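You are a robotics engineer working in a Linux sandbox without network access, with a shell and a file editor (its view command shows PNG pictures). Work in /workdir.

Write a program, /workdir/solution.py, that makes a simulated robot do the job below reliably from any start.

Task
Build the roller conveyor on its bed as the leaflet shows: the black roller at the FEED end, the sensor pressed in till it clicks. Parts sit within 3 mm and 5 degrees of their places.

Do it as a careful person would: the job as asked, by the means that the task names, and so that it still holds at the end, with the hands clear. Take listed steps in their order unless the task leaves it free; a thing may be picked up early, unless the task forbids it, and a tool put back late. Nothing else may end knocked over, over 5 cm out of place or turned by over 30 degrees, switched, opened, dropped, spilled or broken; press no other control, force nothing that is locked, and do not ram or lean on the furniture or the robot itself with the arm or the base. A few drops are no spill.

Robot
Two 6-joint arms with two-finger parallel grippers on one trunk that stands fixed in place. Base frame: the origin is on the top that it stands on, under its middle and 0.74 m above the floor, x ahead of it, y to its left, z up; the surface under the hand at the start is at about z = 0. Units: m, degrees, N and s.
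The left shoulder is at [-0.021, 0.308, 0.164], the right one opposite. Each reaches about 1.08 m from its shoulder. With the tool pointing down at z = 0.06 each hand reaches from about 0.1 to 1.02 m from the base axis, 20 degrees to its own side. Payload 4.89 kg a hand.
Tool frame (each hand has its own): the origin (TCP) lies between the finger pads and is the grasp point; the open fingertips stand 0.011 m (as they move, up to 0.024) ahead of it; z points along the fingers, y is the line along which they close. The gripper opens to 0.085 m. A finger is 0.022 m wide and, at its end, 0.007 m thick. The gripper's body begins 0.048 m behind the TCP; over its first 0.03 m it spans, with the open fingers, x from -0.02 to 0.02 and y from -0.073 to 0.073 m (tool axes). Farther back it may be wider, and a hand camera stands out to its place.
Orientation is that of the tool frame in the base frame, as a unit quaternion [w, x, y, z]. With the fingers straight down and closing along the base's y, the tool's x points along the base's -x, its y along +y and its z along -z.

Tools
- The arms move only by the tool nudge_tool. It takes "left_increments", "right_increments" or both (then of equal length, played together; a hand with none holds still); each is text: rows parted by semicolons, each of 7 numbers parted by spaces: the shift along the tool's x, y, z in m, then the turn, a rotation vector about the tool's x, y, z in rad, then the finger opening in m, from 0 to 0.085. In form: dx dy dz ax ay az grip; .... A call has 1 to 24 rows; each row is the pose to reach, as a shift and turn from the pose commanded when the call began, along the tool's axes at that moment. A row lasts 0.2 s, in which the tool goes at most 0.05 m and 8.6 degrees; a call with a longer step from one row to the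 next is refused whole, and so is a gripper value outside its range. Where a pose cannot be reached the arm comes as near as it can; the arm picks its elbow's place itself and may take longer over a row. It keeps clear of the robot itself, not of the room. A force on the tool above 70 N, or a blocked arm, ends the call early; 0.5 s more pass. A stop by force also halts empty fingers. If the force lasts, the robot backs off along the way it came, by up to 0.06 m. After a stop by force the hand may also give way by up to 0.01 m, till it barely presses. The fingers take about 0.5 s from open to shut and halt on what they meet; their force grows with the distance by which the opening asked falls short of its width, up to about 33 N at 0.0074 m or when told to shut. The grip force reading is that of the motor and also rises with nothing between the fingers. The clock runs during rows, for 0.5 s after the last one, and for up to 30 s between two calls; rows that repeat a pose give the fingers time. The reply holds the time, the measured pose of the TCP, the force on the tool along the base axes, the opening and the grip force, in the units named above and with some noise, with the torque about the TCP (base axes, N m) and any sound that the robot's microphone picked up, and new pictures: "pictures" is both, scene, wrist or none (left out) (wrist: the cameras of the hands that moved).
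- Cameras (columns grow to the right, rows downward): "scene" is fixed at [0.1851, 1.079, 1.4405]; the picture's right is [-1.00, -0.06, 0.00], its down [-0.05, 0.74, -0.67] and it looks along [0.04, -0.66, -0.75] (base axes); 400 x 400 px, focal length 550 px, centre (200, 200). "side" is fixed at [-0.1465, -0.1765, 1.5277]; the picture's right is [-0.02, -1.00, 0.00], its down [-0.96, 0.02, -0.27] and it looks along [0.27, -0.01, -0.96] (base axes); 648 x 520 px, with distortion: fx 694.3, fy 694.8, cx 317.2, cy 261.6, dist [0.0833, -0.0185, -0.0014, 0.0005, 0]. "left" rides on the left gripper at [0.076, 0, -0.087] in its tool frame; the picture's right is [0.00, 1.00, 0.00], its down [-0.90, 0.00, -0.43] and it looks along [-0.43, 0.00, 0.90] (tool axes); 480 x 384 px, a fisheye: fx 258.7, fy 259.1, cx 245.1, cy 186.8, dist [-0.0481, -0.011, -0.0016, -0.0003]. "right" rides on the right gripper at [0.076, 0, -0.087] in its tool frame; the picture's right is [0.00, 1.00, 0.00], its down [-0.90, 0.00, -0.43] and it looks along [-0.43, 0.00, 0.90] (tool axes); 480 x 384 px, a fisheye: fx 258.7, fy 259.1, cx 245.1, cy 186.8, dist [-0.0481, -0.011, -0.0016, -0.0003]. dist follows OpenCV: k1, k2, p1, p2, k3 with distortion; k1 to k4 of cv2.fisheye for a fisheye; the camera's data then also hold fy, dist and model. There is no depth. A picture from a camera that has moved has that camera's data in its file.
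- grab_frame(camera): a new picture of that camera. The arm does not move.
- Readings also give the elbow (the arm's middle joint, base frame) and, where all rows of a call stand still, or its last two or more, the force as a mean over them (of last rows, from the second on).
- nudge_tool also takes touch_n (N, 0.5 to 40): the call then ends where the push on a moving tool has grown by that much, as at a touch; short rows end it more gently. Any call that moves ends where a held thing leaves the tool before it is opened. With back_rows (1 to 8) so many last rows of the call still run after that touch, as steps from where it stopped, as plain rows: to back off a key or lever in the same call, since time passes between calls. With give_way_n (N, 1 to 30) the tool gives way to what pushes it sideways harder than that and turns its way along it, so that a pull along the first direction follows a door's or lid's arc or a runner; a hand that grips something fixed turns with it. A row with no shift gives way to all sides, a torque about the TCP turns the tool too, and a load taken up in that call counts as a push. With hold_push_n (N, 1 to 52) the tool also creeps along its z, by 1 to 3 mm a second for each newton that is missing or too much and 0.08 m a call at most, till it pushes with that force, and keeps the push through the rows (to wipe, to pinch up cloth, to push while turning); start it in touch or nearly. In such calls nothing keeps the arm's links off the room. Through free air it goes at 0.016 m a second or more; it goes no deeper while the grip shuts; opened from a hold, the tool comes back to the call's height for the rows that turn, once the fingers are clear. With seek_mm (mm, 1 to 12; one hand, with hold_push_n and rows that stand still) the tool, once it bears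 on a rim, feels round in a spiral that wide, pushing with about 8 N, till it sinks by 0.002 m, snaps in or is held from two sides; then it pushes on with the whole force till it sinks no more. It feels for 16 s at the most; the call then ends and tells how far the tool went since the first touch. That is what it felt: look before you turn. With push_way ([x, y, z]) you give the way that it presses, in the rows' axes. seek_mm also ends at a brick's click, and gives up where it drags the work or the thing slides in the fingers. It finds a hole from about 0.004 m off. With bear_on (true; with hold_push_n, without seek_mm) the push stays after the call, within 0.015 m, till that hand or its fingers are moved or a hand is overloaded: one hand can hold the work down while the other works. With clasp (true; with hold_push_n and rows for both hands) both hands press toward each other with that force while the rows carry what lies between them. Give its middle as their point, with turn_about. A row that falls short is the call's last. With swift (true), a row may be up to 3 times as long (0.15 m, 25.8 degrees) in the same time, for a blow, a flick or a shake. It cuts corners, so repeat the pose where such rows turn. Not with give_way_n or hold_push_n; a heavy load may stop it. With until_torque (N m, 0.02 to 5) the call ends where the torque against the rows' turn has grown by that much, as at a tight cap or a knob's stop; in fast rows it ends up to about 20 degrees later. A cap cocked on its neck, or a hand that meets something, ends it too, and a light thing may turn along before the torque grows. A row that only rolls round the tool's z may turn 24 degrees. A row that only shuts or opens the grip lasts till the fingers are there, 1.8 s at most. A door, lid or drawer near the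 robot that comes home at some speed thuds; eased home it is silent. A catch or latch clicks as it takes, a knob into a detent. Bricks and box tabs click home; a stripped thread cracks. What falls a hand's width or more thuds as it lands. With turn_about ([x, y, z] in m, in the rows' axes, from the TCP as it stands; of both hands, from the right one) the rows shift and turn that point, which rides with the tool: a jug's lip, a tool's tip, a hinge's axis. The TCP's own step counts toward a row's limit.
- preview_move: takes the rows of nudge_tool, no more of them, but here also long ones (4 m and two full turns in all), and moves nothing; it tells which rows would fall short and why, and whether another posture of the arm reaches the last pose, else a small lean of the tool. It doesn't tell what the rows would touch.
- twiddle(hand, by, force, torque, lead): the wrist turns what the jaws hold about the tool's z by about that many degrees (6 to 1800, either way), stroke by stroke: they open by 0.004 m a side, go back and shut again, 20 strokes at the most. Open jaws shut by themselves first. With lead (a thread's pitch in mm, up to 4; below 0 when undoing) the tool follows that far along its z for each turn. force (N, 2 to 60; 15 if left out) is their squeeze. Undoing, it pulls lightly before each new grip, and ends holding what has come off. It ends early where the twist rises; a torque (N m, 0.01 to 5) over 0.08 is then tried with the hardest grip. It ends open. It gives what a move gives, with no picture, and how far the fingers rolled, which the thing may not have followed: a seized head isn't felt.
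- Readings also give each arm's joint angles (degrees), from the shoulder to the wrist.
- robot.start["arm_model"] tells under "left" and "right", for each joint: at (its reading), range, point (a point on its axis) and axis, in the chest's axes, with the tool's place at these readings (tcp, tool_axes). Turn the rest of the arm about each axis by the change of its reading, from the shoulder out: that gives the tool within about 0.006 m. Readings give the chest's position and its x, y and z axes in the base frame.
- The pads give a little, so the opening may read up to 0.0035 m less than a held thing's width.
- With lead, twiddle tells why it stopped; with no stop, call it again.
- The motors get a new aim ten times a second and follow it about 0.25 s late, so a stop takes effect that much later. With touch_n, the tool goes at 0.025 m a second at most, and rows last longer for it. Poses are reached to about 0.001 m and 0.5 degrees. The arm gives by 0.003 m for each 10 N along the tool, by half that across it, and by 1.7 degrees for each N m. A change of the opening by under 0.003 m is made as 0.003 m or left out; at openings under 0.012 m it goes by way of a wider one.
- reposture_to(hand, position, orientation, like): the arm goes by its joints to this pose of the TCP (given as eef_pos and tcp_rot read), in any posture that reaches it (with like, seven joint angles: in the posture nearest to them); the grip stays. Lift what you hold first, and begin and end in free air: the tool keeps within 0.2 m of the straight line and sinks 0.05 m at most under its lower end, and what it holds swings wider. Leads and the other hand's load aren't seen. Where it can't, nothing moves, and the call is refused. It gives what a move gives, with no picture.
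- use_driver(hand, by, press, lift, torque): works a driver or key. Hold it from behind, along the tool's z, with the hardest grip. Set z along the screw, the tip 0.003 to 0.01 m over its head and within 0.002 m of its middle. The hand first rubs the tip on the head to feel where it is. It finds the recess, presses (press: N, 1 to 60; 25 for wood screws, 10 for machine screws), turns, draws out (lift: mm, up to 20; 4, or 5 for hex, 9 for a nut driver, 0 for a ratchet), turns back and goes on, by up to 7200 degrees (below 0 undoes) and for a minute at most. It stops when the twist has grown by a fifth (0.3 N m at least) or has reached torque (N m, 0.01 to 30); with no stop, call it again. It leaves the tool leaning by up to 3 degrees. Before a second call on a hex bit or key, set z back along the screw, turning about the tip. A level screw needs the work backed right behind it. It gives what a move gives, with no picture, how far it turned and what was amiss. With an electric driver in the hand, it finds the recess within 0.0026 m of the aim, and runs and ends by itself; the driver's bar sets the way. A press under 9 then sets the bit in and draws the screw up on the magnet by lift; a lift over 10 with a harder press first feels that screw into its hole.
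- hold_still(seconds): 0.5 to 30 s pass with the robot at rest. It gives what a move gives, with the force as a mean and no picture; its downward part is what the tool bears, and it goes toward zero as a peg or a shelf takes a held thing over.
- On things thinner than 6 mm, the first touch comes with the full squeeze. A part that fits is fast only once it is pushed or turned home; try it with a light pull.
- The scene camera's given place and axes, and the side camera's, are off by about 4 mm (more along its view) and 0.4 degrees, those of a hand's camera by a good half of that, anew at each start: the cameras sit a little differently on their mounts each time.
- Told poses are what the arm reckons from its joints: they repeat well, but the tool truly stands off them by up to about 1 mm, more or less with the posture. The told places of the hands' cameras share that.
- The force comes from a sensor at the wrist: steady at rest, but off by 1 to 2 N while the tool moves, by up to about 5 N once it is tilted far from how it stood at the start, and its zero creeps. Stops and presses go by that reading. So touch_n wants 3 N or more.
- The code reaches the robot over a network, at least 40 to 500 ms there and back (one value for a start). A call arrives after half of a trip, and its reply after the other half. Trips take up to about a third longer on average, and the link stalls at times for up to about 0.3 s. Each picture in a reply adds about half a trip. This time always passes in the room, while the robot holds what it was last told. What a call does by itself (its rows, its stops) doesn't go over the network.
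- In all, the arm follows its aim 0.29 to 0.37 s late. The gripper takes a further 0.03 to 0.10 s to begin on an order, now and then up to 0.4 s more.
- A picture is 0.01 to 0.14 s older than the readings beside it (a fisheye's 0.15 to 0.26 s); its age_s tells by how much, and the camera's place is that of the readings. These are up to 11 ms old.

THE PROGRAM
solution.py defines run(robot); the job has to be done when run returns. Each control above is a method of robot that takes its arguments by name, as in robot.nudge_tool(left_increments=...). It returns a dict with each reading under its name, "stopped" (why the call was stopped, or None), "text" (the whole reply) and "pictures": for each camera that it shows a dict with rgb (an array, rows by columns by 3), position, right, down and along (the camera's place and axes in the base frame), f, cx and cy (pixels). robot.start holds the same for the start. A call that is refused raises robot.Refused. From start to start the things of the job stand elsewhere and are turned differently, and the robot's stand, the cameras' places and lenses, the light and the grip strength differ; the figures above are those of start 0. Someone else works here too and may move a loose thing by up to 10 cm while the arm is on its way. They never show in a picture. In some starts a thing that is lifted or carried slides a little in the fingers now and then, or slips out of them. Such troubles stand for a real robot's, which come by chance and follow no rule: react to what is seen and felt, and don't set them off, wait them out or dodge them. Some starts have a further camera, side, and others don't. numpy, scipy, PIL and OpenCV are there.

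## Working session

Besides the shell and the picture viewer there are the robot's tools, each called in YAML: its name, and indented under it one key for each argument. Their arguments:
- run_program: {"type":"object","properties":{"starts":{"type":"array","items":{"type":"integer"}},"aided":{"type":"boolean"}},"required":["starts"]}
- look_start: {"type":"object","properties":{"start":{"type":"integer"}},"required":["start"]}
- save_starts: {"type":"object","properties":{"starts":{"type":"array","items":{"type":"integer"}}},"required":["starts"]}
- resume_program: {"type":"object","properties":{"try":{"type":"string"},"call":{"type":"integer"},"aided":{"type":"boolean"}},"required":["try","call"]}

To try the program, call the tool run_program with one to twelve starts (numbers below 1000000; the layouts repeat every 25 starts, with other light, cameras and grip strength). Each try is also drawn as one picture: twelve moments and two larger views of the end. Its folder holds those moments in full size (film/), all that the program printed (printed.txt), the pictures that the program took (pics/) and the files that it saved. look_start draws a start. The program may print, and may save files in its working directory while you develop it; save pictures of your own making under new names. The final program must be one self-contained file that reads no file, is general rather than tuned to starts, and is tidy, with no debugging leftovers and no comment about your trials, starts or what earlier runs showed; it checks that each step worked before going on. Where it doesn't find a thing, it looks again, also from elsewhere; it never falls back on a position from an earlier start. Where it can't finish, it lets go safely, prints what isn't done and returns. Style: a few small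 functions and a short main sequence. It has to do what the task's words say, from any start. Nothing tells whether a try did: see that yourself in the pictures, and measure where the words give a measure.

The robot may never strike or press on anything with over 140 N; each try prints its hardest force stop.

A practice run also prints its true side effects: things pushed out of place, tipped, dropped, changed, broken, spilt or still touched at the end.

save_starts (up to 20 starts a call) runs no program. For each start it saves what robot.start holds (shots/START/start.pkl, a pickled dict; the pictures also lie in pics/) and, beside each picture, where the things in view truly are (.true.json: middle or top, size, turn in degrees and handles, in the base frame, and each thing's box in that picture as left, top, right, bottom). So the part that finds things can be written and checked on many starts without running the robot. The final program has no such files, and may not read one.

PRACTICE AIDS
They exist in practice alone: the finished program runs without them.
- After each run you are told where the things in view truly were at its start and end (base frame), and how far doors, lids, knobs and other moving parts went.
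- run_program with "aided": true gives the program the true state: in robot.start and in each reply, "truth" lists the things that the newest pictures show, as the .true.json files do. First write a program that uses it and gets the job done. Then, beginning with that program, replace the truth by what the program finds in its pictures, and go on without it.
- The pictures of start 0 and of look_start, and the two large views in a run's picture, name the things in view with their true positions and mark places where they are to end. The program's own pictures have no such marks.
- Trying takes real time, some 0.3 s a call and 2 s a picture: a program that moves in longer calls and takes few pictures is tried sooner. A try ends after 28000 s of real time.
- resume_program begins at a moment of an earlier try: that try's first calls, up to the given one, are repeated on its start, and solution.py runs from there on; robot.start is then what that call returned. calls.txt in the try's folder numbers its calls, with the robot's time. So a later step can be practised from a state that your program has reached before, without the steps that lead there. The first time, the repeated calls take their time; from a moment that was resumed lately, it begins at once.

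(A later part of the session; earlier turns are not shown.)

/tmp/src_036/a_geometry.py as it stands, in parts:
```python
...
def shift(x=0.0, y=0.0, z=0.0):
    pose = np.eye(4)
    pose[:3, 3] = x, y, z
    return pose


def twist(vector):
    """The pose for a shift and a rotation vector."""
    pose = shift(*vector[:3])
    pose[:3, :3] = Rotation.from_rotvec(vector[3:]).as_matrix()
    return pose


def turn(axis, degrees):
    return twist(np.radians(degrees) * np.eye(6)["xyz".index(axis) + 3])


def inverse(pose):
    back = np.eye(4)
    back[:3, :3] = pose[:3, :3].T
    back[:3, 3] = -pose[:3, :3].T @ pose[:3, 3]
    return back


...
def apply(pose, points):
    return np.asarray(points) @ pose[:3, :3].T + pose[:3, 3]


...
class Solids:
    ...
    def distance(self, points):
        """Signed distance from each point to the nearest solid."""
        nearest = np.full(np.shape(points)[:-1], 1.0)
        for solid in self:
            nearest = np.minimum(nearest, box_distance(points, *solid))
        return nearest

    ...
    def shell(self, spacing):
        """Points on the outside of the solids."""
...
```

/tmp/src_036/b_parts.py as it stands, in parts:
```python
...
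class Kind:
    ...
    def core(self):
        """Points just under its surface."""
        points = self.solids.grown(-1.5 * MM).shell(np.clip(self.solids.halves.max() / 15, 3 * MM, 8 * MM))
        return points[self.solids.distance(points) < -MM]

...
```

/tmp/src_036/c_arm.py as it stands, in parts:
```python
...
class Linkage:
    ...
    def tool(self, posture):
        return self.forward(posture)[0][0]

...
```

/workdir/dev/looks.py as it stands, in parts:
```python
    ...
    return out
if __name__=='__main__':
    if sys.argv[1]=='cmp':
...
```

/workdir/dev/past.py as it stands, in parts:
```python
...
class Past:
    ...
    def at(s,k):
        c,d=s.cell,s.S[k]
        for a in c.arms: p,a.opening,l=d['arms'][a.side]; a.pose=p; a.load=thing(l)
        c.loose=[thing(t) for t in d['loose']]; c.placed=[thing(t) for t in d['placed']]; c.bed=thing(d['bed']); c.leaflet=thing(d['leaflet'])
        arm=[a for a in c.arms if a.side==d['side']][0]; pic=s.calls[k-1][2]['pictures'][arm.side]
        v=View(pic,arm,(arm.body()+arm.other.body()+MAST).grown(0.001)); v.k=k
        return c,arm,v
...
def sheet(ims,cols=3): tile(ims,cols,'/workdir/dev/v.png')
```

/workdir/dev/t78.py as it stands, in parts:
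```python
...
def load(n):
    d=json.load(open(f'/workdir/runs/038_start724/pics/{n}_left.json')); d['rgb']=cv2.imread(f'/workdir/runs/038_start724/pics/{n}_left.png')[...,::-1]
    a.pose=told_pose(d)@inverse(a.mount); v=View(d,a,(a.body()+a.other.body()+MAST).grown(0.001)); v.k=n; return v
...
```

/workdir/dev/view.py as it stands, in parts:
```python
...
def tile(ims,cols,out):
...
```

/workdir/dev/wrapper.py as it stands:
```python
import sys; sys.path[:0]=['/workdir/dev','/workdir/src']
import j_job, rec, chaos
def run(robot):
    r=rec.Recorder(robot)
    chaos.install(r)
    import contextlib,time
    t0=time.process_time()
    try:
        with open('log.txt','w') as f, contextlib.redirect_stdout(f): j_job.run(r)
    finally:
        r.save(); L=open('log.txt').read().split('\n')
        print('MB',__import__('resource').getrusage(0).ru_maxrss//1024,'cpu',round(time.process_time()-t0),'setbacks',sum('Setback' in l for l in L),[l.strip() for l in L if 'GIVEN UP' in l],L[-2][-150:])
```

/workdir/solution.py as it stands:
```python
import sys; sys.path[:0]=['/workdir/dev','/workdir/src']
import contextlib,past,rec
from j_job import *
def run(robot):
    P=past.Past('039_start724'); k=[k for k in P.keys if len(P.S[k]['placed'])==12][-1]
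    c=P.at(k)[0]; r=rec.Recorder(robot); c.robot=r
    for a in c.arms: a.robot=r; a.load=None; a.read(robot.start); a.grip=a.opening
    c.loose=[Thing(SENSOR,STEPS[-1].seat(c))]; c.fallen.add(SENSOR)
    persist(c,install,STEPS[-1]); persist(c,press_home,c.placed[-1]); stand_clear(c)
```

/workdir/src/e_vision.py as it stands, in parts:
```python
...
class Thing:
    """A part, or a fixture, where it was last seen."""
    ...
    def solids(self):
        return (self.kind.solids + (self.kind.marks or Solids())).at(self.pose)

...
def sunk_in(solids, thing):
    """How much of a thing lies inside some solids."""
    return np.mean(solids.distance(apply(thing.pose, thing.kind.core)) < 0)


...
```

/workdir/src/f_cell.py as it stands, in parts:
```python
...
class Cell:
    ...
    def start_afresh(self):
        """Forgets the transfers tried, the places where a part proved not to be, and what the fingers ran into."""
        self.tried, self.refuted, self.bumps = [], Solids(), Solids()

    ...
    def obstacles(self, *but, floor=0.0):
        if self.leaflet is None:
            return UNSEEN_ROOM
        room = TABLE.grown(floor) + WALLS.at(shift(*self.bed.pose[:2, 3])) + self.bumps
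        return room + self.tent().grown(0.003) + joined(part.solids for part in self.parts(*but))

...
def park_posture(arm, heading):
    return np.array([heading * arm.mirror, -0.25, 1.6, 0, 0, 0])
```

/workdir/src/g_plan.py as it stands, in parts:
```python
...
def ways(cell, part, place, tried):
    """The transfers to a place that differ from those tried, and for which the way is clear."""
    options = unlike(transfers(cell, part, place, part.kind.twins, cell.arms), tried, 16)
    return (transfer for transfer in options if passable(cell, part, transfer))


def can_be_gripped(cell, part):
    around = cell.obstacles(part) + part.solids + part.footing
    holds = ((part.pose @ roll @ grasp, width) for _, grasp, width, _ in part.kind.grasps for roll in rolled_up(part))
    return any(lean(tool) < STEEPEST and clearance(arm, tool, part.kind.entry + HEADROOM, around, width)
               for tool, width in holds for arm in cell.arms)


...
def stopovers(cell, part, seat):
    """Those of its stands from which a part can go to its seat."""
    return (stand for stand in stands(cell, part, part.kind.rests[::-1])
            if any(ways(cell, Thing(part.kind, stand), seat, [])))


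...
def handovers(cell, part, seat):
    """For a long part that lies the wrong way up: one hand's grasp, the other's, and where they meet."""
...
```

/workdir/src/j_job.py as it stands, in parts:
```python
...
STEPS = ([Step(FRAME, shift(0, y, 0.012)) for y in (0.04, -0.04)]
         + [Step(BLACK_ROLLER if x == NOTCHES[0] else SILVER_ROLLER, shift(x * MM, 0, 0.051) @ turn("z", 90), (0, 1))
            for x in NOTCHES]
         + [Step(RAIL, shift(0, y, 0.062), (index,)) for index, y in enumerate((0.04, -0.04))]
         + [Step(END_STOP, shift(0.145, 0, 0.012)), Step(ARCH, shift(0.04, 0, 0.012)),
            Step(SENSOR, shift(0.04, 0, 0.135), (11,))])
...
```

resume_program:
  try: "038_start724"
  call: 470

```text
start 724: the program ran to its end; ended at 940 s after 35 calls; force stops 0; side effects: none; picture: runs/040_start724/film.png
truly, at the start (base frame, m): side frame middle [0.388, -0.315, 0.039], turned -95.0 degrees; guide rail middle [0.061, -0.239, 0.008], turned 133.0 degrees; side frame middle [0.441, -0.319, 0.039], turned -95.0 degrees; guide rail middle [0.212, -0.254, 0.008], turned -102.0 degrees; drive roller middle [0.275, 0.356, 0.018], turned -90.0 degrees; roller middle [0.275, 0.316, 0.018], turned -90.0 degrees; roller middle [0.279, 0.229, 0.012], turned -98.0 degrees; roller middle [0.274, 0.582, 0.012], turned -153.0 degrees; roller middle [0.275, 0.436, 0.018], turned -90.0 degrees; roller middle [0.275, 0.396, 0.018], turned -90.0 degrees; sensor arch middle [0.461, 0.451, 0.062], turned -109.0 degrees; end stop middle [0.477, 0.114, 0.044], turned 13.0 degrees; counting sensor middle [0.426, 0.263, 0.012], turned -80.0 degrees; leaflet middle [0.63, 0.036, 0.133], turned -88.0 degrees; slotted block middle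 [0.477, 0.114, 0.009], turned 13.0 degrees; frame rack middle [0.415, -0.317, 0.009], turned -95.0 degrees
truly, at the end (base frame, m): side frame middle [0.35, 0.05, 0.043], turned 90.0 degrees; guide rail middle [0.35, 0.051, 0.07], turned 90.0 degrees; side frame middle [0.27, 0.05, 0.043], turned 90.0 degrees; guide rail middle [0.27, 0.051, 0.07], turned -90.0 degrees; drive roller middle [0.309, 0.151, 0.051], turned 90.0 degrees; roller middle [0.31, 0.111, 0.051], turned 90.0 degrees; roller middle [0.31, -0.05, 0.051], turned -90.0 degrees; roller middle [0.31, -0.01, 0.051], turned 90.0 degrees; roller middle [0.309, 0.071, 0.051], turned -90.0 degrees; roller middle [0.31, 0.031, 0.051], turned 90.0 degrees; sensor arch middle [0.31, 0.01, 0.07], turned -90.0 degrees; end stop middle [0.31, -0.096, 0.048], turned 90.0 degrees; counting sensor middle [0.31, 0.01, 0.135], turned 0.0 degrees; arch stand middle [0.388, 0.463, 0.009], turned 0.0 degrees; frame rack middle [0.415, -0.317, 0.009], turned -95.0 degrees
      #3      #6    look sensor [0.311 0.009 0.136] 0.12 2 [([0.31, 0.011, 0.139], 0.86)]
    lookalikes [0.1, -0.0, 0.0, -0.2, -0.4, 0.2] 0.86 0.88 False
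    dot [np.float64(0.6133005976676941), np.float64(0.4747639715671539)]
  left lean 7 0.046 0.046 0.3 [0.004 0.    0.018]
      #11    hover [0.1, 0.1, 0.1, -0.3, 0.4, 0.8] support 1.00
    confirm sensor support 1.00 share 0.74
    grip 0.0241 [0.4, -0.0, -0.3, 0.2, -0.1, -0.3] [-0.1 -0.5  0.4]
      #16    in hand [-0.4, -0.0, 1.0, -0.0, -0.2, 0.0] support 0.98 evidence 62 views 1
      #19    in hand [-1.2, -0.0, 1.7, -0.0, -0.1, 0.1] support 0.92 evidence 65 views 1
    bed [-1.8, -0.5, -0.0, 0.0, -0.0, 0.1] 0.83
    lowered [-0.1 -0.3  1.8] [-0.4 -0.8  0.9]
      #26    bed [0.1, 0.2, -0.0, 0.0, -0.0, -0.0] 0.86
    placed sensor [0.1, 0.3, -0.0, -0.0, 0.1, 0.0] 0.3 support 0.95
    NOTE heard: snap
```

```bash
cd /workdir; cd dev; cat > t79.py <<'E'
"""share of fallen poses round the conveyor for which install finds a way"""
from past import *
import time,io,contextlib
from scipy.optimize import linprog
def rest(cell,kind,rest_pose,x,y,yaw):
    """lowest pose (height, two tilts) on the obstacles"""
    obs=cell.obstacles(); pose=cell.bed.pose@shift(x,y)@turn('z',yaw)@rest_pose; t=Thing(kind,pose); pose=shift(*(apply(cell.bed.pose,(x,y,0))-t.middle)[:2])@pose
    pts=kind.solids.shell(0.005)
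    for it in range(2):
        w=apply(pose,pts); mid=apply(pose,kind.core.mean(0)); zs=np.arange(0.13,-0.002,-0.001)
        col=obs.distance(np.concatenate([np.repeat(w[:,None,:2],len(zs),1),np.broadcast_to(zs[None,:,None],(len(w),len(zs),1))],2))<0
        floor=zs[col.argmax(1)]+0.001; d=w-mid
        r=linprog([1,0,0],A_ub=-np.c_[np.ones(len(w)),d[:,1],-d[:,0]],b_ub=w[:,2]-floor,bounds=[(None,None),(-.35,.35),(-.35,.35)])
        pose=twist([*(mid+[0,0,r.x[0]]),r.x[1],r.x[2],0])@shift(*-mid)@pose
    return Thing(kind,pose) if abs(r.x[1:]).max()<0.1 and not sunk_in(obs,Thing(kind,pose)) else None
def solvable(c,part,step):
    seat=step.seat(c); c.start_afresh(); c.loose=[part]
    if any(ways(c,part,seat,[])): return 'direct'
    if part.kind in (FRAME,RAIL): return 'hand' if any(handovers(c,part,seat)) else 'grip' if can_be_gripped(c,part) else 'NO'
    return 'stop' if any(any(ways(c,part,p,[])) for p in stopovers(c,part,seat)) else 'grip' if can_be_gripped(c,part) else 'NO'
def cell_for(P,n):
    k=[k for k in P.keys if len(P.S[k]['placed'])==n][-1]; c=P.at(k)[0]
    for a in c.arms: a.load=None; a.pose=a.tool(park_posture(a,HOME))
    c.bare_spots=[c.bed.middle*[1,1,0]+[x,y,0] for x,y in ((0.05,-0.3),(0.16,-0.16),(0.05,0.4),(-0.08,-0.28),(0.16,0.16))]; return c
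if __name__=='__main__':
    import collections; rng=np.random.default_rng(int(sys.argv[2])); bad=[]
    for run in sys.argv[1].split(','):
        P=Past(run)
        for n in map(int,sys.argv[3].split(',')):
            c=cell_for(P,n); step=STEPS[n]; kind=step.kind; tally=collections.Counter(); t=time.time()
            while sum(tally.values())<int(sys.argv[4]):
                c.loose=[]; rests=[r[0] for r in kind.rests[kind not in (RAIL,):]] or [kind.rests[0][0]]
                r=rests[rng.integers(len(rests))]; r=turn('x',180*rng.integers(2))@r
                yaw=rng.normal()*15+90*(kind.solids is ROLLER_SHAPE or kind is ARCH)+180*rng.integers(2) if kind.length>0.05 and kind is not END_STOP else rng.uniform(0,360)
                home=step.place[:2,3]; part=rest(c,kind,r,home[0]+rng.normal()*0.04,home[1]+rng.normal()*0.045,yaw)
                if part is None: continue
                with contextlib.redirect_stdout(io.StringIO()): res=solvable(c,part,step)
                tally[res]+=1
                if res in ('NO','grip'): bad.append((run,n,part.pose,res))
            print(run,n,kind.name,dict(tally),round(time.time()-t),flush=True)
    pickle.dump(bad,open(f'bad{sys.argv[2]}.pkl','wb'))
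E
(OMP_NUM_THREADS=1 timeout 560 python t79.py 039_start724 0 1,9,11 14 > /tmp/a.txt 2>&1 &) ; OMP_NUM_THREADS=1 timeout 560 python t79.py 039_start724 1 5,7,10,12 20; sleep 1; cat /tmp/a.txt
```

```text
039_start724 5 silver roller {'direct': 20} 24
039_start724 7 silver roller {'direct': 20} 52
039_start724 10 end stop {'direct': 13, 'stop': 6, 'NO': 1} 170
039_start724 12 sensor {'direct': 17, 'NO': 3} 88
039_start724 1 side frame {'hand': 13, 'NO': 1} 126
039_start724 9 guide rail {'grip': 4, 'NO': 2, 'hand': 5, 'direct': 3} 148
```

```bash
cd /workdir/dev; sleep 100; cat /tmp/a.txt; cat > t80.py <<'E'
from t79 import *
COL={'blue':(60,80,255),'yellow':(240,220,40),'red':(255,40,40),'orange':(255,140,0),'black':(70,70,70),'silver':(190,190,190),'white':(255,255,255)}
def draw(c,part,label,W=400):
    im=np.full((300,W,3),110,np.uint8); inv=inverse(c.bed.pose); P=[]
    for t in [c.bed,*c.placed,part]:
        p=apply(inv,t.solids.shell(0.0012)); col=(255,0,255) if t is part else COL[t.kind.colour]
        P.append(np.c_[p,np.tile(col,(len(p),1))])
    P=np.concatenate(P)
    for key,uv in ((P[:,2],np.c_[W/2+P[:,0]*1000,100-P[:,1]*900]),(-P[:,0],np.c_[W/2-P[:,1]*900,298-P[:,2]*750])):
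        o=np.argsort(key); u=np.clip(uv[o].astype(int),0,[W-1,299]); im[u[:,1],u[:,0]]=P[o,3:]*np.clip(0.6+P[o,2:3]*5,0,1)
    cv2.putText(im,label,(4,14),0,0.45,(255,255,0),1); return im
if __name__=='__main__':
    bad=[b for f in sys.argv[1:] for b in pickle.load(open(f,'rb'))]; Ps={}; ims=[]
    for i,(run,n,pose,res) in enumerate(bad):
        P=Ps.get(run) or Ps.setdefault(run,Past(run)); c=cell_for(P,n); ims.append(draw(c,Thing(STEPS[n].kind,pose),f'{i} {STEPS[n].kind.name} {res}'))
    sheet(ims[:12],3)
E
ls bad*.pkl; python t80.py bad*.pkl
```

```text
039_start724 1 side frame {'hand': 13, 'NO': 1} 126
039_start724 9 guide rail {'grip': 4, 'NO': 2, 'hand': 5, 'direct': 3} 148
039_start724 11 sensor arch {'direct': 14} 87
bad0.pkl
bad1.pkl
```

View /workdir/dev/v.png

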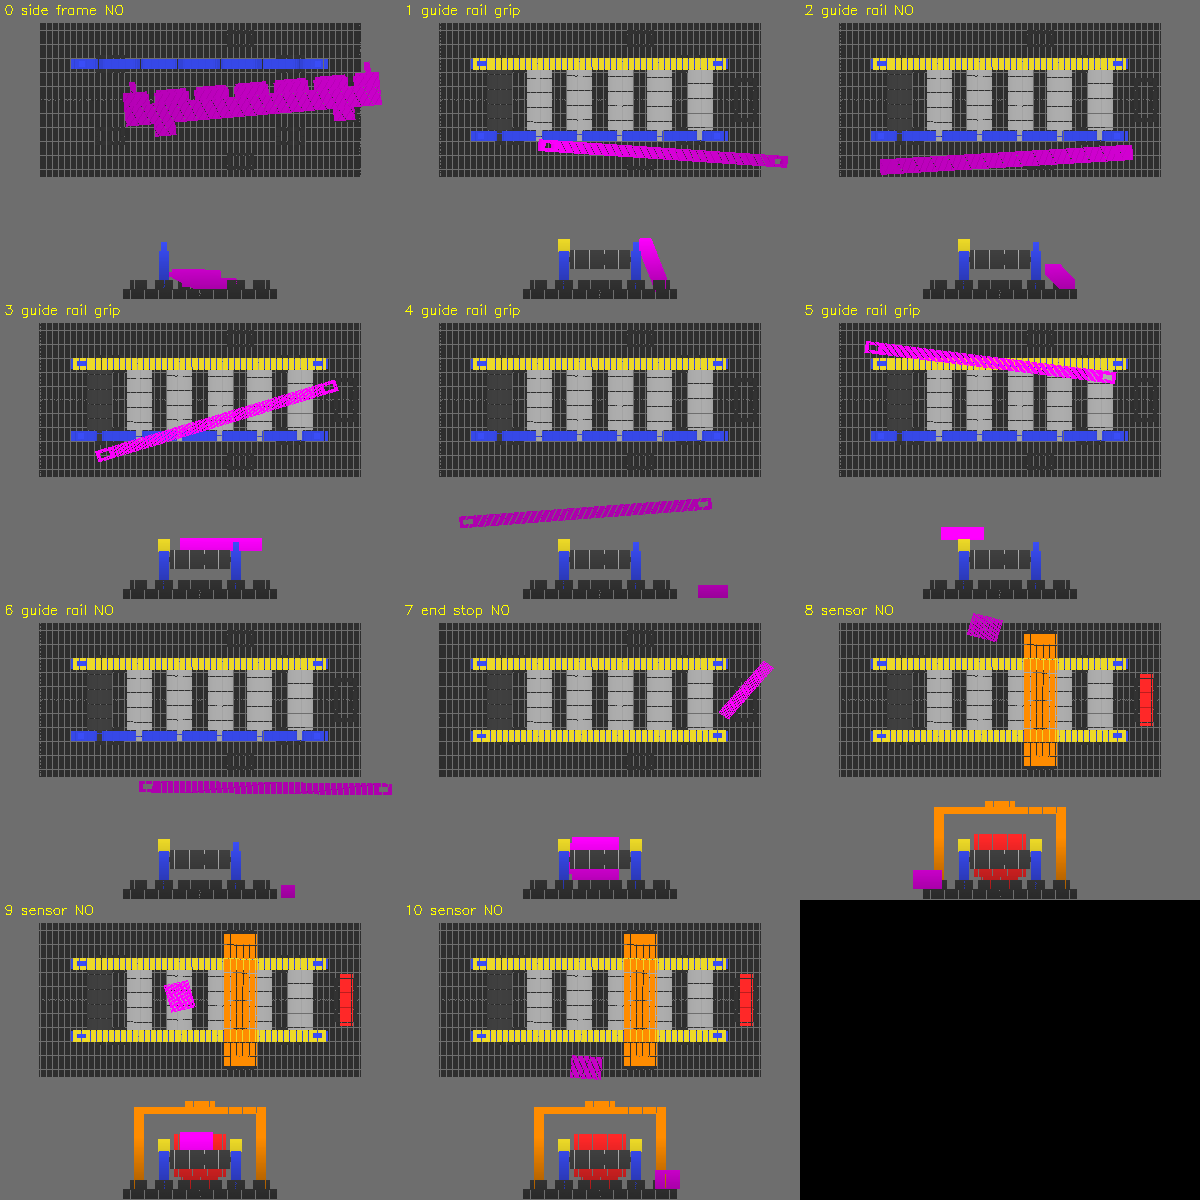

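```bash
cd /workdir && wc -l src/*.py && ls runs | tail -5 && cat dev/build.py
```

```text
   211 src/a_geometry.py
   199 src/b_parts.py
   141 src/c_arm.py
   232 src/d_motion.py
   349 src/e_vision.py
   193 src/f_cell.py
   187 src/g_plan.py
   135 src/h_find.py
   261 src/i_hands.py
   173 src/j_job.py
  2081 total
038_start724
039_start708
039_start716
039_start724
040_start724
"""build.py [final]: concatenates src into solution.py (final) or restores the dev wrapper"""
import re,sys,shutil
ORDER='a_geometry c_arm b_parts d_motion e_vision f_cell g_plan h_find i_hands j_job'.split()
def text():
    out=[]
    for name in ORDER:
        lines=[l for l in open(f'/workdir/src/{name}.py').read().split('\n') if not re.match(r'from [a-z]_\w+ import \*',l) and not l.endswith('# dev')]
        out.append('\n'.join(lines).strip('\n'))
    s='\n\n\n'.join(out)+'\n'
    return re.sub(r'\n{4,}','\n\n\n',s)
if __name__=='__main__':
    if sys.argv[1:]==['final']:
        s=text(); compile(s,'solution.py','exec'); open('/workdir/solution.py','w').write(s); print(len(s.split('\n')),'lines')
    else: shutil.copy('/workdir/dev/wrapper.py','/workdir/solution.py'); print('wrapper')
```

```bash
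cd /workdir && cat src/a_geometry.py src/b_parts.py
```

```text
"""Builds the roller conveyor on its bed, in the leaflet's order.

The hand cameras find and measure every part with its 3-D model. Each part is picked, measured
again in the fingers, lowered into its seat under a force guard, released and checked.
Lengths are in metres unless a table says millimetres; poses are 4 x 4 matrices.
"""
import bisect
import functools
import itertools
from dataclasses import dataclass, field

import cv2
import numpy as np
from scipy.spatial.transform import Rotation

MM = 0.001
UP = np.array([0.0, 0.0, 1.0])


class Setback(Exception):
    """A step did not work out; the part in hand is looked for and tried again."""


def log(*args):  # dev
    print(*[round(float(a), 4) if isinstance(a, (float, np.floating)) else a for a in args], flush=True)  # dev


def show(pose_a, pose_b):  # dev
    return np.round(offset(pose_a, pose_b) * [1000, 1000, 1000, 57.3, 57.3, 57.3], 1).tolist()  # dev


# ---------------------------------------------------------------- geometry

def shift(x=0.0, y=0.0, z=0.0):
    pose = np.eye(4)
    pose[:3, 3] = x, y, z
    return pose


def twist(vector):
    """The pose for a shift and a rotation vector."""
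    pose = shift(*vector[:3])
    pose[:3, :3] = Rotation.from_rotvec(vector[3:]).as_matrix()
    return pose


def turn(axis, degrees):
    return twist(np.radians(degrees) * np.eye(6)["xyz".index(axis) + 3])


def inverse(pose):
    back = np.eye(4)
    back[:3, :3] = pose[:3, :3].T
    back[:3, 3] = -pose[:3, :3].T @ pose[:3, 3]
    return back


def offset(start, goal):
    """Shift and rotation vector from one pose to another, in the first one's axes."""
    step = inverse(start) @ goal
    return np.r_[step[:3, 3], Rotation.from_matrix(step[:3, :3]).as_rotvec()]


def apply(pose, points):
    return np.asarray(points) @ pose[:3, :3].T + pose[:3, 3]


def unit(vectors):
    return vectors / (np.linalg.norm(vectors, axis=-1, keepdims=True) + 1e-12)


def lean(pose):
    """Degrees between a tool's fingers and straight down."""
    return np.degrees(np.arccos(np.clip(-pose[2, 2], -1, 1)))


def heading_of(pose):
    """Degrees from the base's x axis to the pose's, seen from above."""
    return np.degrees(np.arctan2(pose[1, 0], pose[0, 0]))


def pose_error(start, goal):
    """Distance in metres and angle in degrees between two poses."""
    step = offset(start, goal)
    return np.linalg.norm(step[:3]), np.degrees(np.linalg.norm(step[3:]))


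class Solids:
    """A set of boxes, each with a pose, half sizes and a rounding radius added all round."""

    def __init__(self, poses=(), halves=(), radii=()):
        self.poses = np.reshape(poses, (-1, 4, 4))
        self.halves = np.reshape(halves, (-1, 3))
        self.radii = np.reshape(radii, -1)

    def __add__(self, other):
        return Solids(np.concatenate([self.poses, other.poses]),
                      np.concatenate([self.halves, other.halves]),
                      np.concatenate([self.radii, other.radii]))

    def __iter__(self):
        return zip(self.poses, self.halves, self.radii)

    def at(self, pose):
        return Solids(pose @ self.poses, self.halves, self.radii)

    def grown(self, margin):
        return Solids(self.poses, self.halves, self.radii + margin)

    def distance(self, points):
        """Signed distance from each point to the nearest solid."""
        nearest = np.full(np.shape(points)[:-1], 1.0)
        for solid in self:
            nearest = np.minimum(nearest, box_distance(points, *solid))
        return nearest

    def gap(self, clouds, room, enough=0.04):
        """For each cloud of spheres with radii room, its gap to the solids, as far as it is under enough."""
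        low, high = clouds.min(1) - room.max() - enough, clouds.max(1) + room.max() + enough
        extent = np.einsum("nij,nj->ni", np.abs(self.poses[:, :3, :3]), self.halves) + self.radii[:, None]
        middles = self.poses[:, :3, 3]
        close = np.all(((middles + extent)[:, None] > low) & ((middles - extent)[:, None] < high), axis=2)
        gaps = np.full(len(clouds), enough)
        for solid, rows in zip(self, close):
            if rows.any():
                gaps[rows] = np.minimum(gaps[rows], (box_distance(clouds[rows], *solid) - room).min(1))
        return gaps

    def above(self, height):
        """The solids whose middles are higher than that."""
        keep = self.poses[:, 2, 3] > height
        return Solids(self.poses[keep], self.halves[keep], self.radii[keep])

    def hides(self, eye, points):
        """Whether a solid stands between the eye and each point."""
        hidden = np.zeros(len(points), bool)
        rays, middles = unit(points - eye), self.poses[:, :3, 3] - eye
        bounds = np.linalg.norm(self.halves, axis=1) + self.radii * 1.8
        aimed = np.sum(middles ** 2, axis=1)[:, None] - np.maximum(middles @ rays.T, 0) ** 2 < bounds[:, None] ** 2
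        for (pose, half, radius), rows in zip(self, aimed):
            if rows.any():
                start, way = (points[rows] - pose[:3, 3]) @ pose[:3, :3], (eye - points[rows]) @ pose[:3, :3] + 1e-12
                hidden[rows] |= (passes_rod(start, way, half[0], radius - 0.3 * MM) if radius > half[1:].max()
                                 else passes_box(start, way, half + radius - 0.15 * MM))
        return hidden

    def skin(self, spacing):
        """Points on the faces of the boxes, and the rounding radius of each."""
        points, radii = [], []
        for pose, half, radius in self:
            ticks = [np.linspace(-h, h, int(np.ceil(2 * h / spacing)) + 1) for h in half]
            lattice = np.stack(np.meshgrid(*ticks), -1).reshape(-1, 3)
            lattice = lattice[np.any(np.abs(lattice) > half - 1e-9, axis=1)]
            points.append(apply(pose, lattice))
            radii.append(np.full(len(lattice), radius))
        return np.concatenate(points), np.concatenate(radii)

    def shell(self, spacing):
        """Points on the outside of the solids."""
        points = []
        for pose, half, radius in self:
            box = Solids([pose], [half + [radius / 2, radius, radius] if radius > 0 else half + radius], [0])
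            local = apply(inverse(pose), box.skin(spacing)[0])
            if radius > 0:
                local[:, 1:] *= radius / np.maximum(np.hypot(*local[:, 1:].T), radius)[:, None]
            points.append(apply(pose, local))
        return np.concatenate(points)


def box_distance(points, pose, half, radius):
    x, y, z = (np.abs(points @ pose[:3, k] - pose[:3, 3] @ pose[:3, k]) - half[k] for k in range(3))
    outside = np.sqrt(np.maximum(x, 0) ** 2 + np.maximum(y, 0) ** 2 + np.maximum(z, 0) ** 2)
    return outside + np.minimum(np.maximum(np.maximum(x, y), z), 0) - radius


def passes_box(start, way, half):
    """Whether the segments from start along way cut a box round the origin."""
    one, two = ((-half - start) / way).T, ((half - start) / way).T
    return functools.reduce(np.maximum, np.minimum(one, two), 0) < functools.reduce(np.minimum, np.maximum(one, two), 1)


def passes_rod(start, way, half_length, radius):
    """Whether the segments from start along way cut a rod that lies on the x axis."""
    square = np.sum(way[:, 1:] ** 2, axis=1)
    middle = -np.sum(start[:, 1:] * way[:, 1:], axis=1) / square
    miss = np.sum((start[:, 1:] + middle[:, None] * way[:, 1:]) ** 2, axis=1)
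    half_chord = np.sqrt(np.maximum(radius ** 2 - miss, 0) / square)
    ends = (np.array([[-1], [1]]) * (half_length + radius / 2) - start[:, 0]) / way[:, 0]
    enter = np.maximum(np.maximum(middle - half_chord, ends.min(0)), 0)
    return enter < np.minimum(np.minimum(middle + half_chord, ends.max(0)), 1)


def blocks(*spans):
    """Boxes from (x0, x1, y0, y1, z0, z1) in millimetres."""
    spans = np.sort(np.reshape(spans, (-1, 3, 2)) * MM, axis=2)
    return Solids([shift(*middle) for middle in spans.mean(2)],
                  np.diff(spans, axis=2) / 2, np.zeros(len(spans)))


def rod(start, end, radius):
    """A capsule between two points."""
    start, end = np.asarray(start, float), np.asarray(end, float)
    along = unit(end - start)
    across = unit(np.cross(along, np.eye(3)[np.argmin(np.abs(along))]))
    pose = shift(*(start + end) / 2)
    pose[:3, :3] = np.c_[along, across, np.cross(along, across)]
    return Solids([pose], [np.linalg.norm(end - start) / 2, 0, 0], [radius])


def joined(solids):
    return sum(solids, Solids())
from c_arm import *


# ---------------------------------------------------------------- the parts (tables in millimetres)

CELL = 3 * MM
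HOLDER_HEIGHT = 18 * MM
GREYS = "silver", "white"


@dataclass(eq=False)
class Kind:
    """A sort of part: its shape, how it can lie, and where it can be pinched."""
    name: str
    colour: str
    solids: Solids
    rests: list         # poses in which it lies on the table, each with the height to look for it at
    twins: list = ()    # turns after which it fits its seat just as well
    pinches: list = ()  # point between the pads, closing axis, width, depths past the point, and cost
    entry: float = 0.0  # how far it slides into its seat
    marks: Solids = None
    lookalikes: list = ()  # turns about its middle after which it looks much the same from afar

    @property
    def length(self):
        return np.ptp(self.core, axis=0).max()

    @property
    def least_share(self):
        """How much of its surface must show its colour; fixtures and grey parts are told by their edges."""
        return 0.0 if self.marks else 0.25 if self.colour in GREYS else 0.6

    @property
    def least_support(self):
        """How many of its edges must show; the faint steps that count on a shiny part abound elsewhere too."""
        return 0.45 if self.colour == "silver" else 0.35

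    def edges(self):
        """Points along the outer edges of its boxes, and the piece of edge that each stands for."""
        solids = self.solids + (self.marks or Solids())
        spacing = np.clip(solids.halves.max() / 30, 1.5 * MM, 6 * MM)
        points, ways = [np.zeros((0, 3))], [np.zeros((0, 3))]
        for (pose, half, radius), axis in itertools.product(solids, range(3)):
            count = int(max(2 * half[axis] / spacing, min(half[axis] / MM, 5)) + 0.5) * (radius == 0)
            along, one, two = np.roll(np.eye(3), -axis, axis=0)
            line = np.outer((np.arange(count) + 0.5) / max(count, 1) * 2 - 1, along * half * 0.95)
            for a, b in itertools.product((-1, 1), repeat=2):
                edge = line + (a * one + b * two) * half
                filled = sum(solids.distance(apply(pose, edge + (c * one + d * two) * 0.2 * MM)) < 0
                             for c, d in itertools.product((-1, 1), repeat=2))
                points.append(apply(pose, edge[filled == 1]))
                ways.append(np.tile(pose[:3, axis] * 2 * half[axis] / max(count, 1), (len(points[-1]), 1)))
        return np.concatenate(points), np.concatenate(ways)

    def outline(self, eye):
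        """Its edges, together with the contours of its round bodies as seen from an eye."""
        lines = [self.edges]
        for pose, half, radius in self.solids:
            if radius:
                points, ways = rod_contour(apply(inverse(pose), eye), half[0] + radius / 2, radius)
                lines.append((apply(pose, points), ways @ pose[:3, :3].T))
        return [np.concatenate(column) for column in zip(*lines)]

    def core(self):
        """Points just under its surface."""
        points = self.solids.grown(-1.5 * MM).shell(np.clip(self.solids.halves.max() / 15, 3 * MM, 8 * MM))
        return points[self.solids.distance(points) < -MM]

    def section(self, pose, height):
        """A template of its cut at a height: positive on the part, negative in a band round it."""
        points = level_grid(np.linalg.norm(apply(pose, self.core)[:, :2], axis=1).max() + 0.015, height)
        distance = self.solids.at(pose).distance(points)
        inside = np.clip(0.5 - distance / CELL, 0, 1)
        band = (distance > 1.5 * MM) & (distance < 11 * MM)
        return np.float32(inside / inside.sum() - band / band.sum())

    def grasps(self):
        """Each way to hold it: a cost, the tool's pose in the part's axes, the width and the depth."""
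        headings = {"x": turn("z", 90), "y": np.eye(4), "z": turn("x", 90)}
        return [(cost + 0.25 * rank, shift(*np.multiply(point, MM)) @ headings[axis] @ turn("y", angle) @ flip
                 @ shift(z=depth * MM - fingertip(width * MM)), width * MM, depth * MM)
                for point, axis, width, depths, cost in self.pinches for rank, depth in enumerate(depths)
                for angle in range(0, 360, 15) for flip in HALF_TURN]

    def templates(self):
        """For each way to lie: the pose, and a template for each of some heights."""
        return [(pose, {height * MM: self.section(pose, height * MM)}) for pose, height in self.rests]


def level_grid(reach, height):
    """A square of points round the z axis, rows along y and columns along x."""
    size = int(reach / CELL)
    y, x = np.mgrid[-size:size + 1, -size:size + 1] * CELL
    return np.stack([x, y, np.full_like(x, height)], -1)


def rod_contour(eye, half_length, radius):
    """The two sides and the two rims of a cylinder on the x axis, in pieces of 2 mm."""
    facing = np.arctan2(eye[2], eye[1])
    spread = np.arccos(min(radius / np.hypot(*eye[1:]), 1))
    stations = np.arange(MM - half_length, half_length, 2 * MM)
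    rim = np.arange(0, 2 * np.pi, 2 * MM / radius)
    angles = np.r_[np.repeat([facing - spread, facing + spread], len(stations)), rim, rim]
    x = np.r_[stations, stations, np.repeat([-half_length, half_length], len(rim))]
    ways = np.c_[0 * x, -np.sin(angles), np.cos(angles)]
    ways[:2 * len(stations)] = 1, 0, 0
    return np.c_[x, radius * np.cos(angles), radius * np.sin(angles)], ways * 2 * MM


def socket(x, y, half_x, half_y, low, high, wall):
    """Four walls round a hole."""
    return blocks(*[span for s in (-1, 1) for span in (
        (x + s * half_x, x + s * (half_x - wall), y - half_y, y + half_y, low, high),
        (x - half_x + wall, x + half_x - wall, y + s * half_y, y + s * (half_y - wall), low, high))])


def cylinder(half_length, radius):
    """A capsule along x that stands for a cylinder: half of each round end counts toward its length."""
    return Solids([np.eye(4)], [(half_length - radius / 2) * MM, 0, 0], [radius * MM])


def lying(axis, degrees, lift):
    return shift(z=lift * MM) @ turn(axis, degrees)


NOTCHES = (-100, -60, -20, 20, 60, 100)
HALF_TURN = [np.eye(4), turn("z", 180)]
SOCKETS = (joined(socket(x, y, 14, 9, 12, 24, 3) for x in (-90, 90) for y in (-40, 40))
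           + joined(socket(40, y, 13, 9, 12, 24, 3) for y in (-68, 68)) + socket(145, 0, 11, 24, 12, 24, 3))
BED = Kind("bed", "black", SOCKETS, [(np.eye(4), 20)], marks=blocks((-160, 160, -85, 85, 0, 12)))

TEETH = list(itertools.pairwise((-131.5, *NOTCHES, 131.5)))
FRAME = Kind(
    "side frame", "blue",
    blocks((-128, 128, -5, 5, 14, 36), (-100, -80, -5, 5, 0, 14), (80, 100, -5, 5, 0, 14),
           *[(a + 3.5, b - 3.5, -5, 5, 36, 47) for a, b in TEETH],
           *[(max(a + 5.5, -128) - 2 * (a < -130), b - 5.5 + 2 * (b > 130), -5, 5, 47, 50) for a, b in TEETH],
           (-120.5, -115.5, -2.5, 2.5, 50, 62), (115.5, 120.5, -2.5, 2.5, 50, 62)),
    rests=[(shift(z=8 * MM), 42), (lying("x", 90, 5), 8)], twins=HALF_TURN, entry=12 * MM,
    pinches=[((x, 0, 36), "y", 10, (24, 14, 6), abs(x) / 30) for x in (0, -40, 40, -80, 80)]
    + [((x, 0, 32), "z", 36, (3, 1), 0) for x in (-60, 60)])

ROLLER_SHAPE = cylinder(32.8, 12) + cylinder(44.7, 2.5)
BLACK_ROLLER, SILVER_ROLLER = (Kind(
    f"{colour} roller", colour, ROLLER_SHAPE, rests=[(shift(z=15 * MM), 15)], twins=HALF_TURN, entry=13 * MM,
    pinches=[((0, 0, 0), "y", 24, (9, 6, 3, 0), 0), ((0, 0, 7), "x", 65.6, (3,), 3)]
    + [((x, 0, 0), "y", 24, (5, 1), 1) for x in (-14, 14)])
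    for colour in ("black", "silver"))

RAIL = Kind(
    "guide rail", "yellow",
    blocks((-112, 112, -6, 6, 0, 16)) + joined(socket(x, 0, 8, 6, 0, 16, 2.75) for x in (-118, 118)),
    rests=[(np.eye(4), 13), (lying("x", 90, 6), 10)], twins=HALF_TURN, entry=12 * MM,
    pinches=[((x, 0, 8), "y", 12, (5, 2, -1), abs(x) / 30) for x in (0, -40, 40, -80, 80)]
    + [((x, 0, 8), "z", 16, (4, 1), abs(x) / 60) for x in (-60, 60, -90, 90)],
    lookalikes=[turn("x", 90)])

END_STOP = Kind(
    "end stop", "red", blocks((-6, 6, -28, 28, 16, 72), (-6, 6, -20, 20, 0, 16)),
    rests=[(shift(z=8 * MM), 70), (lying("x", 90, 28), 54), (lying("y", 90, 6), 10)],
    twins=HALF_TURN, entry=12 * MM,
    pinches=[((0, 0, 58), "x", 12, (20, 12, 6), 0), ((0, 0, 36), "z", 72, (4, 2), 3)]
    + [((0, 0, z), "y", 56, (4, 2), 2) for z in (48, 58)])

ARCH = Kind(
    "sensor arch", "orange",
    blocks((-9, 9, -73, -63, 0, 100), (-9, 9, 63, 73, 0, 100), (-16, 16, -73, 73, 100, 108))
    + socket(0, 0, 16, 16, 108, 116, 3.5),
    rests=[(shift(z=2 * MM), 107), (lying("y", 90, 14), 18)], twins=HALF_TURN, entry=12 * MM,
    pinches=[((0, 0, 108), "x", 32, (10, 5), 0)] + [((0, y, 104), "x", 32, (9,), 1) for y in (-40, 40)]
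    + [((0, y, z), "y", 10, (8, 4), 2) for y in (-68, 68) for z in (60, 72, 82)])

SENSOR = Kind(
    "sensor", "white", blocks((-12, 12, -12, 12, -15, 15)),
    rests=[(lying("y", 90, 12), 21)], twins=[turn("z", angle) for angle in (0, 90, 180, 270)], entry=8 * MM,
    pinches=[((0, 0, z), axis, 24, (8, 4, 0), (z - 2) / 20) for z in (2, 5.5, 8) for axis in "xy"],
    lookalikes=[turn("x", 90), turn("y", 90)])

SHEET = turn("x", 62)
PRINTS = blocks((35, 165, 10, 82, -4, 4), (-150, -50, 28, 72, -4, 4), (-185, -120, 112, 145, -4, 4),
                (-98, -48, 112, 150, -4, 4), (15, 80, 112, 145, -4, 4), (102, 175, 98, 118, -4, 4)).at(SHEET)
LEAFLET = Kind("leaflet", "ink", blocks((-210, 210, 0, 300, -3, 0)).at(SHEET), [],
               marks=blocks((35, 165, 10, 82, 0, 0.5)).at(SHEET))


def leaflet_templates():
    """The pictures on the lower part of the sheet, and the paper between them."""
    grids = [level_grid(0.24, height * MM) for height in (6, 20, 35, 50, 65, 80, 95, 110, 125, 145)]
    sheet = np.array([np.abs(LEAFLET.solids.distance(points)) < CELL for points in grids])
    ink = sheet & np.array([PRINTS.distance(points) < 0 for points in grids])
    weights = np.float32(ink / ink.sum() - (sheet & ~ink) / (sheet & ~ink).sum())
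    return [(np.eye(4), {points[0, 0, 2]: template for points, template in zip(grids, weights)})]


LEAFLET.templates = leaflet_templates()
```

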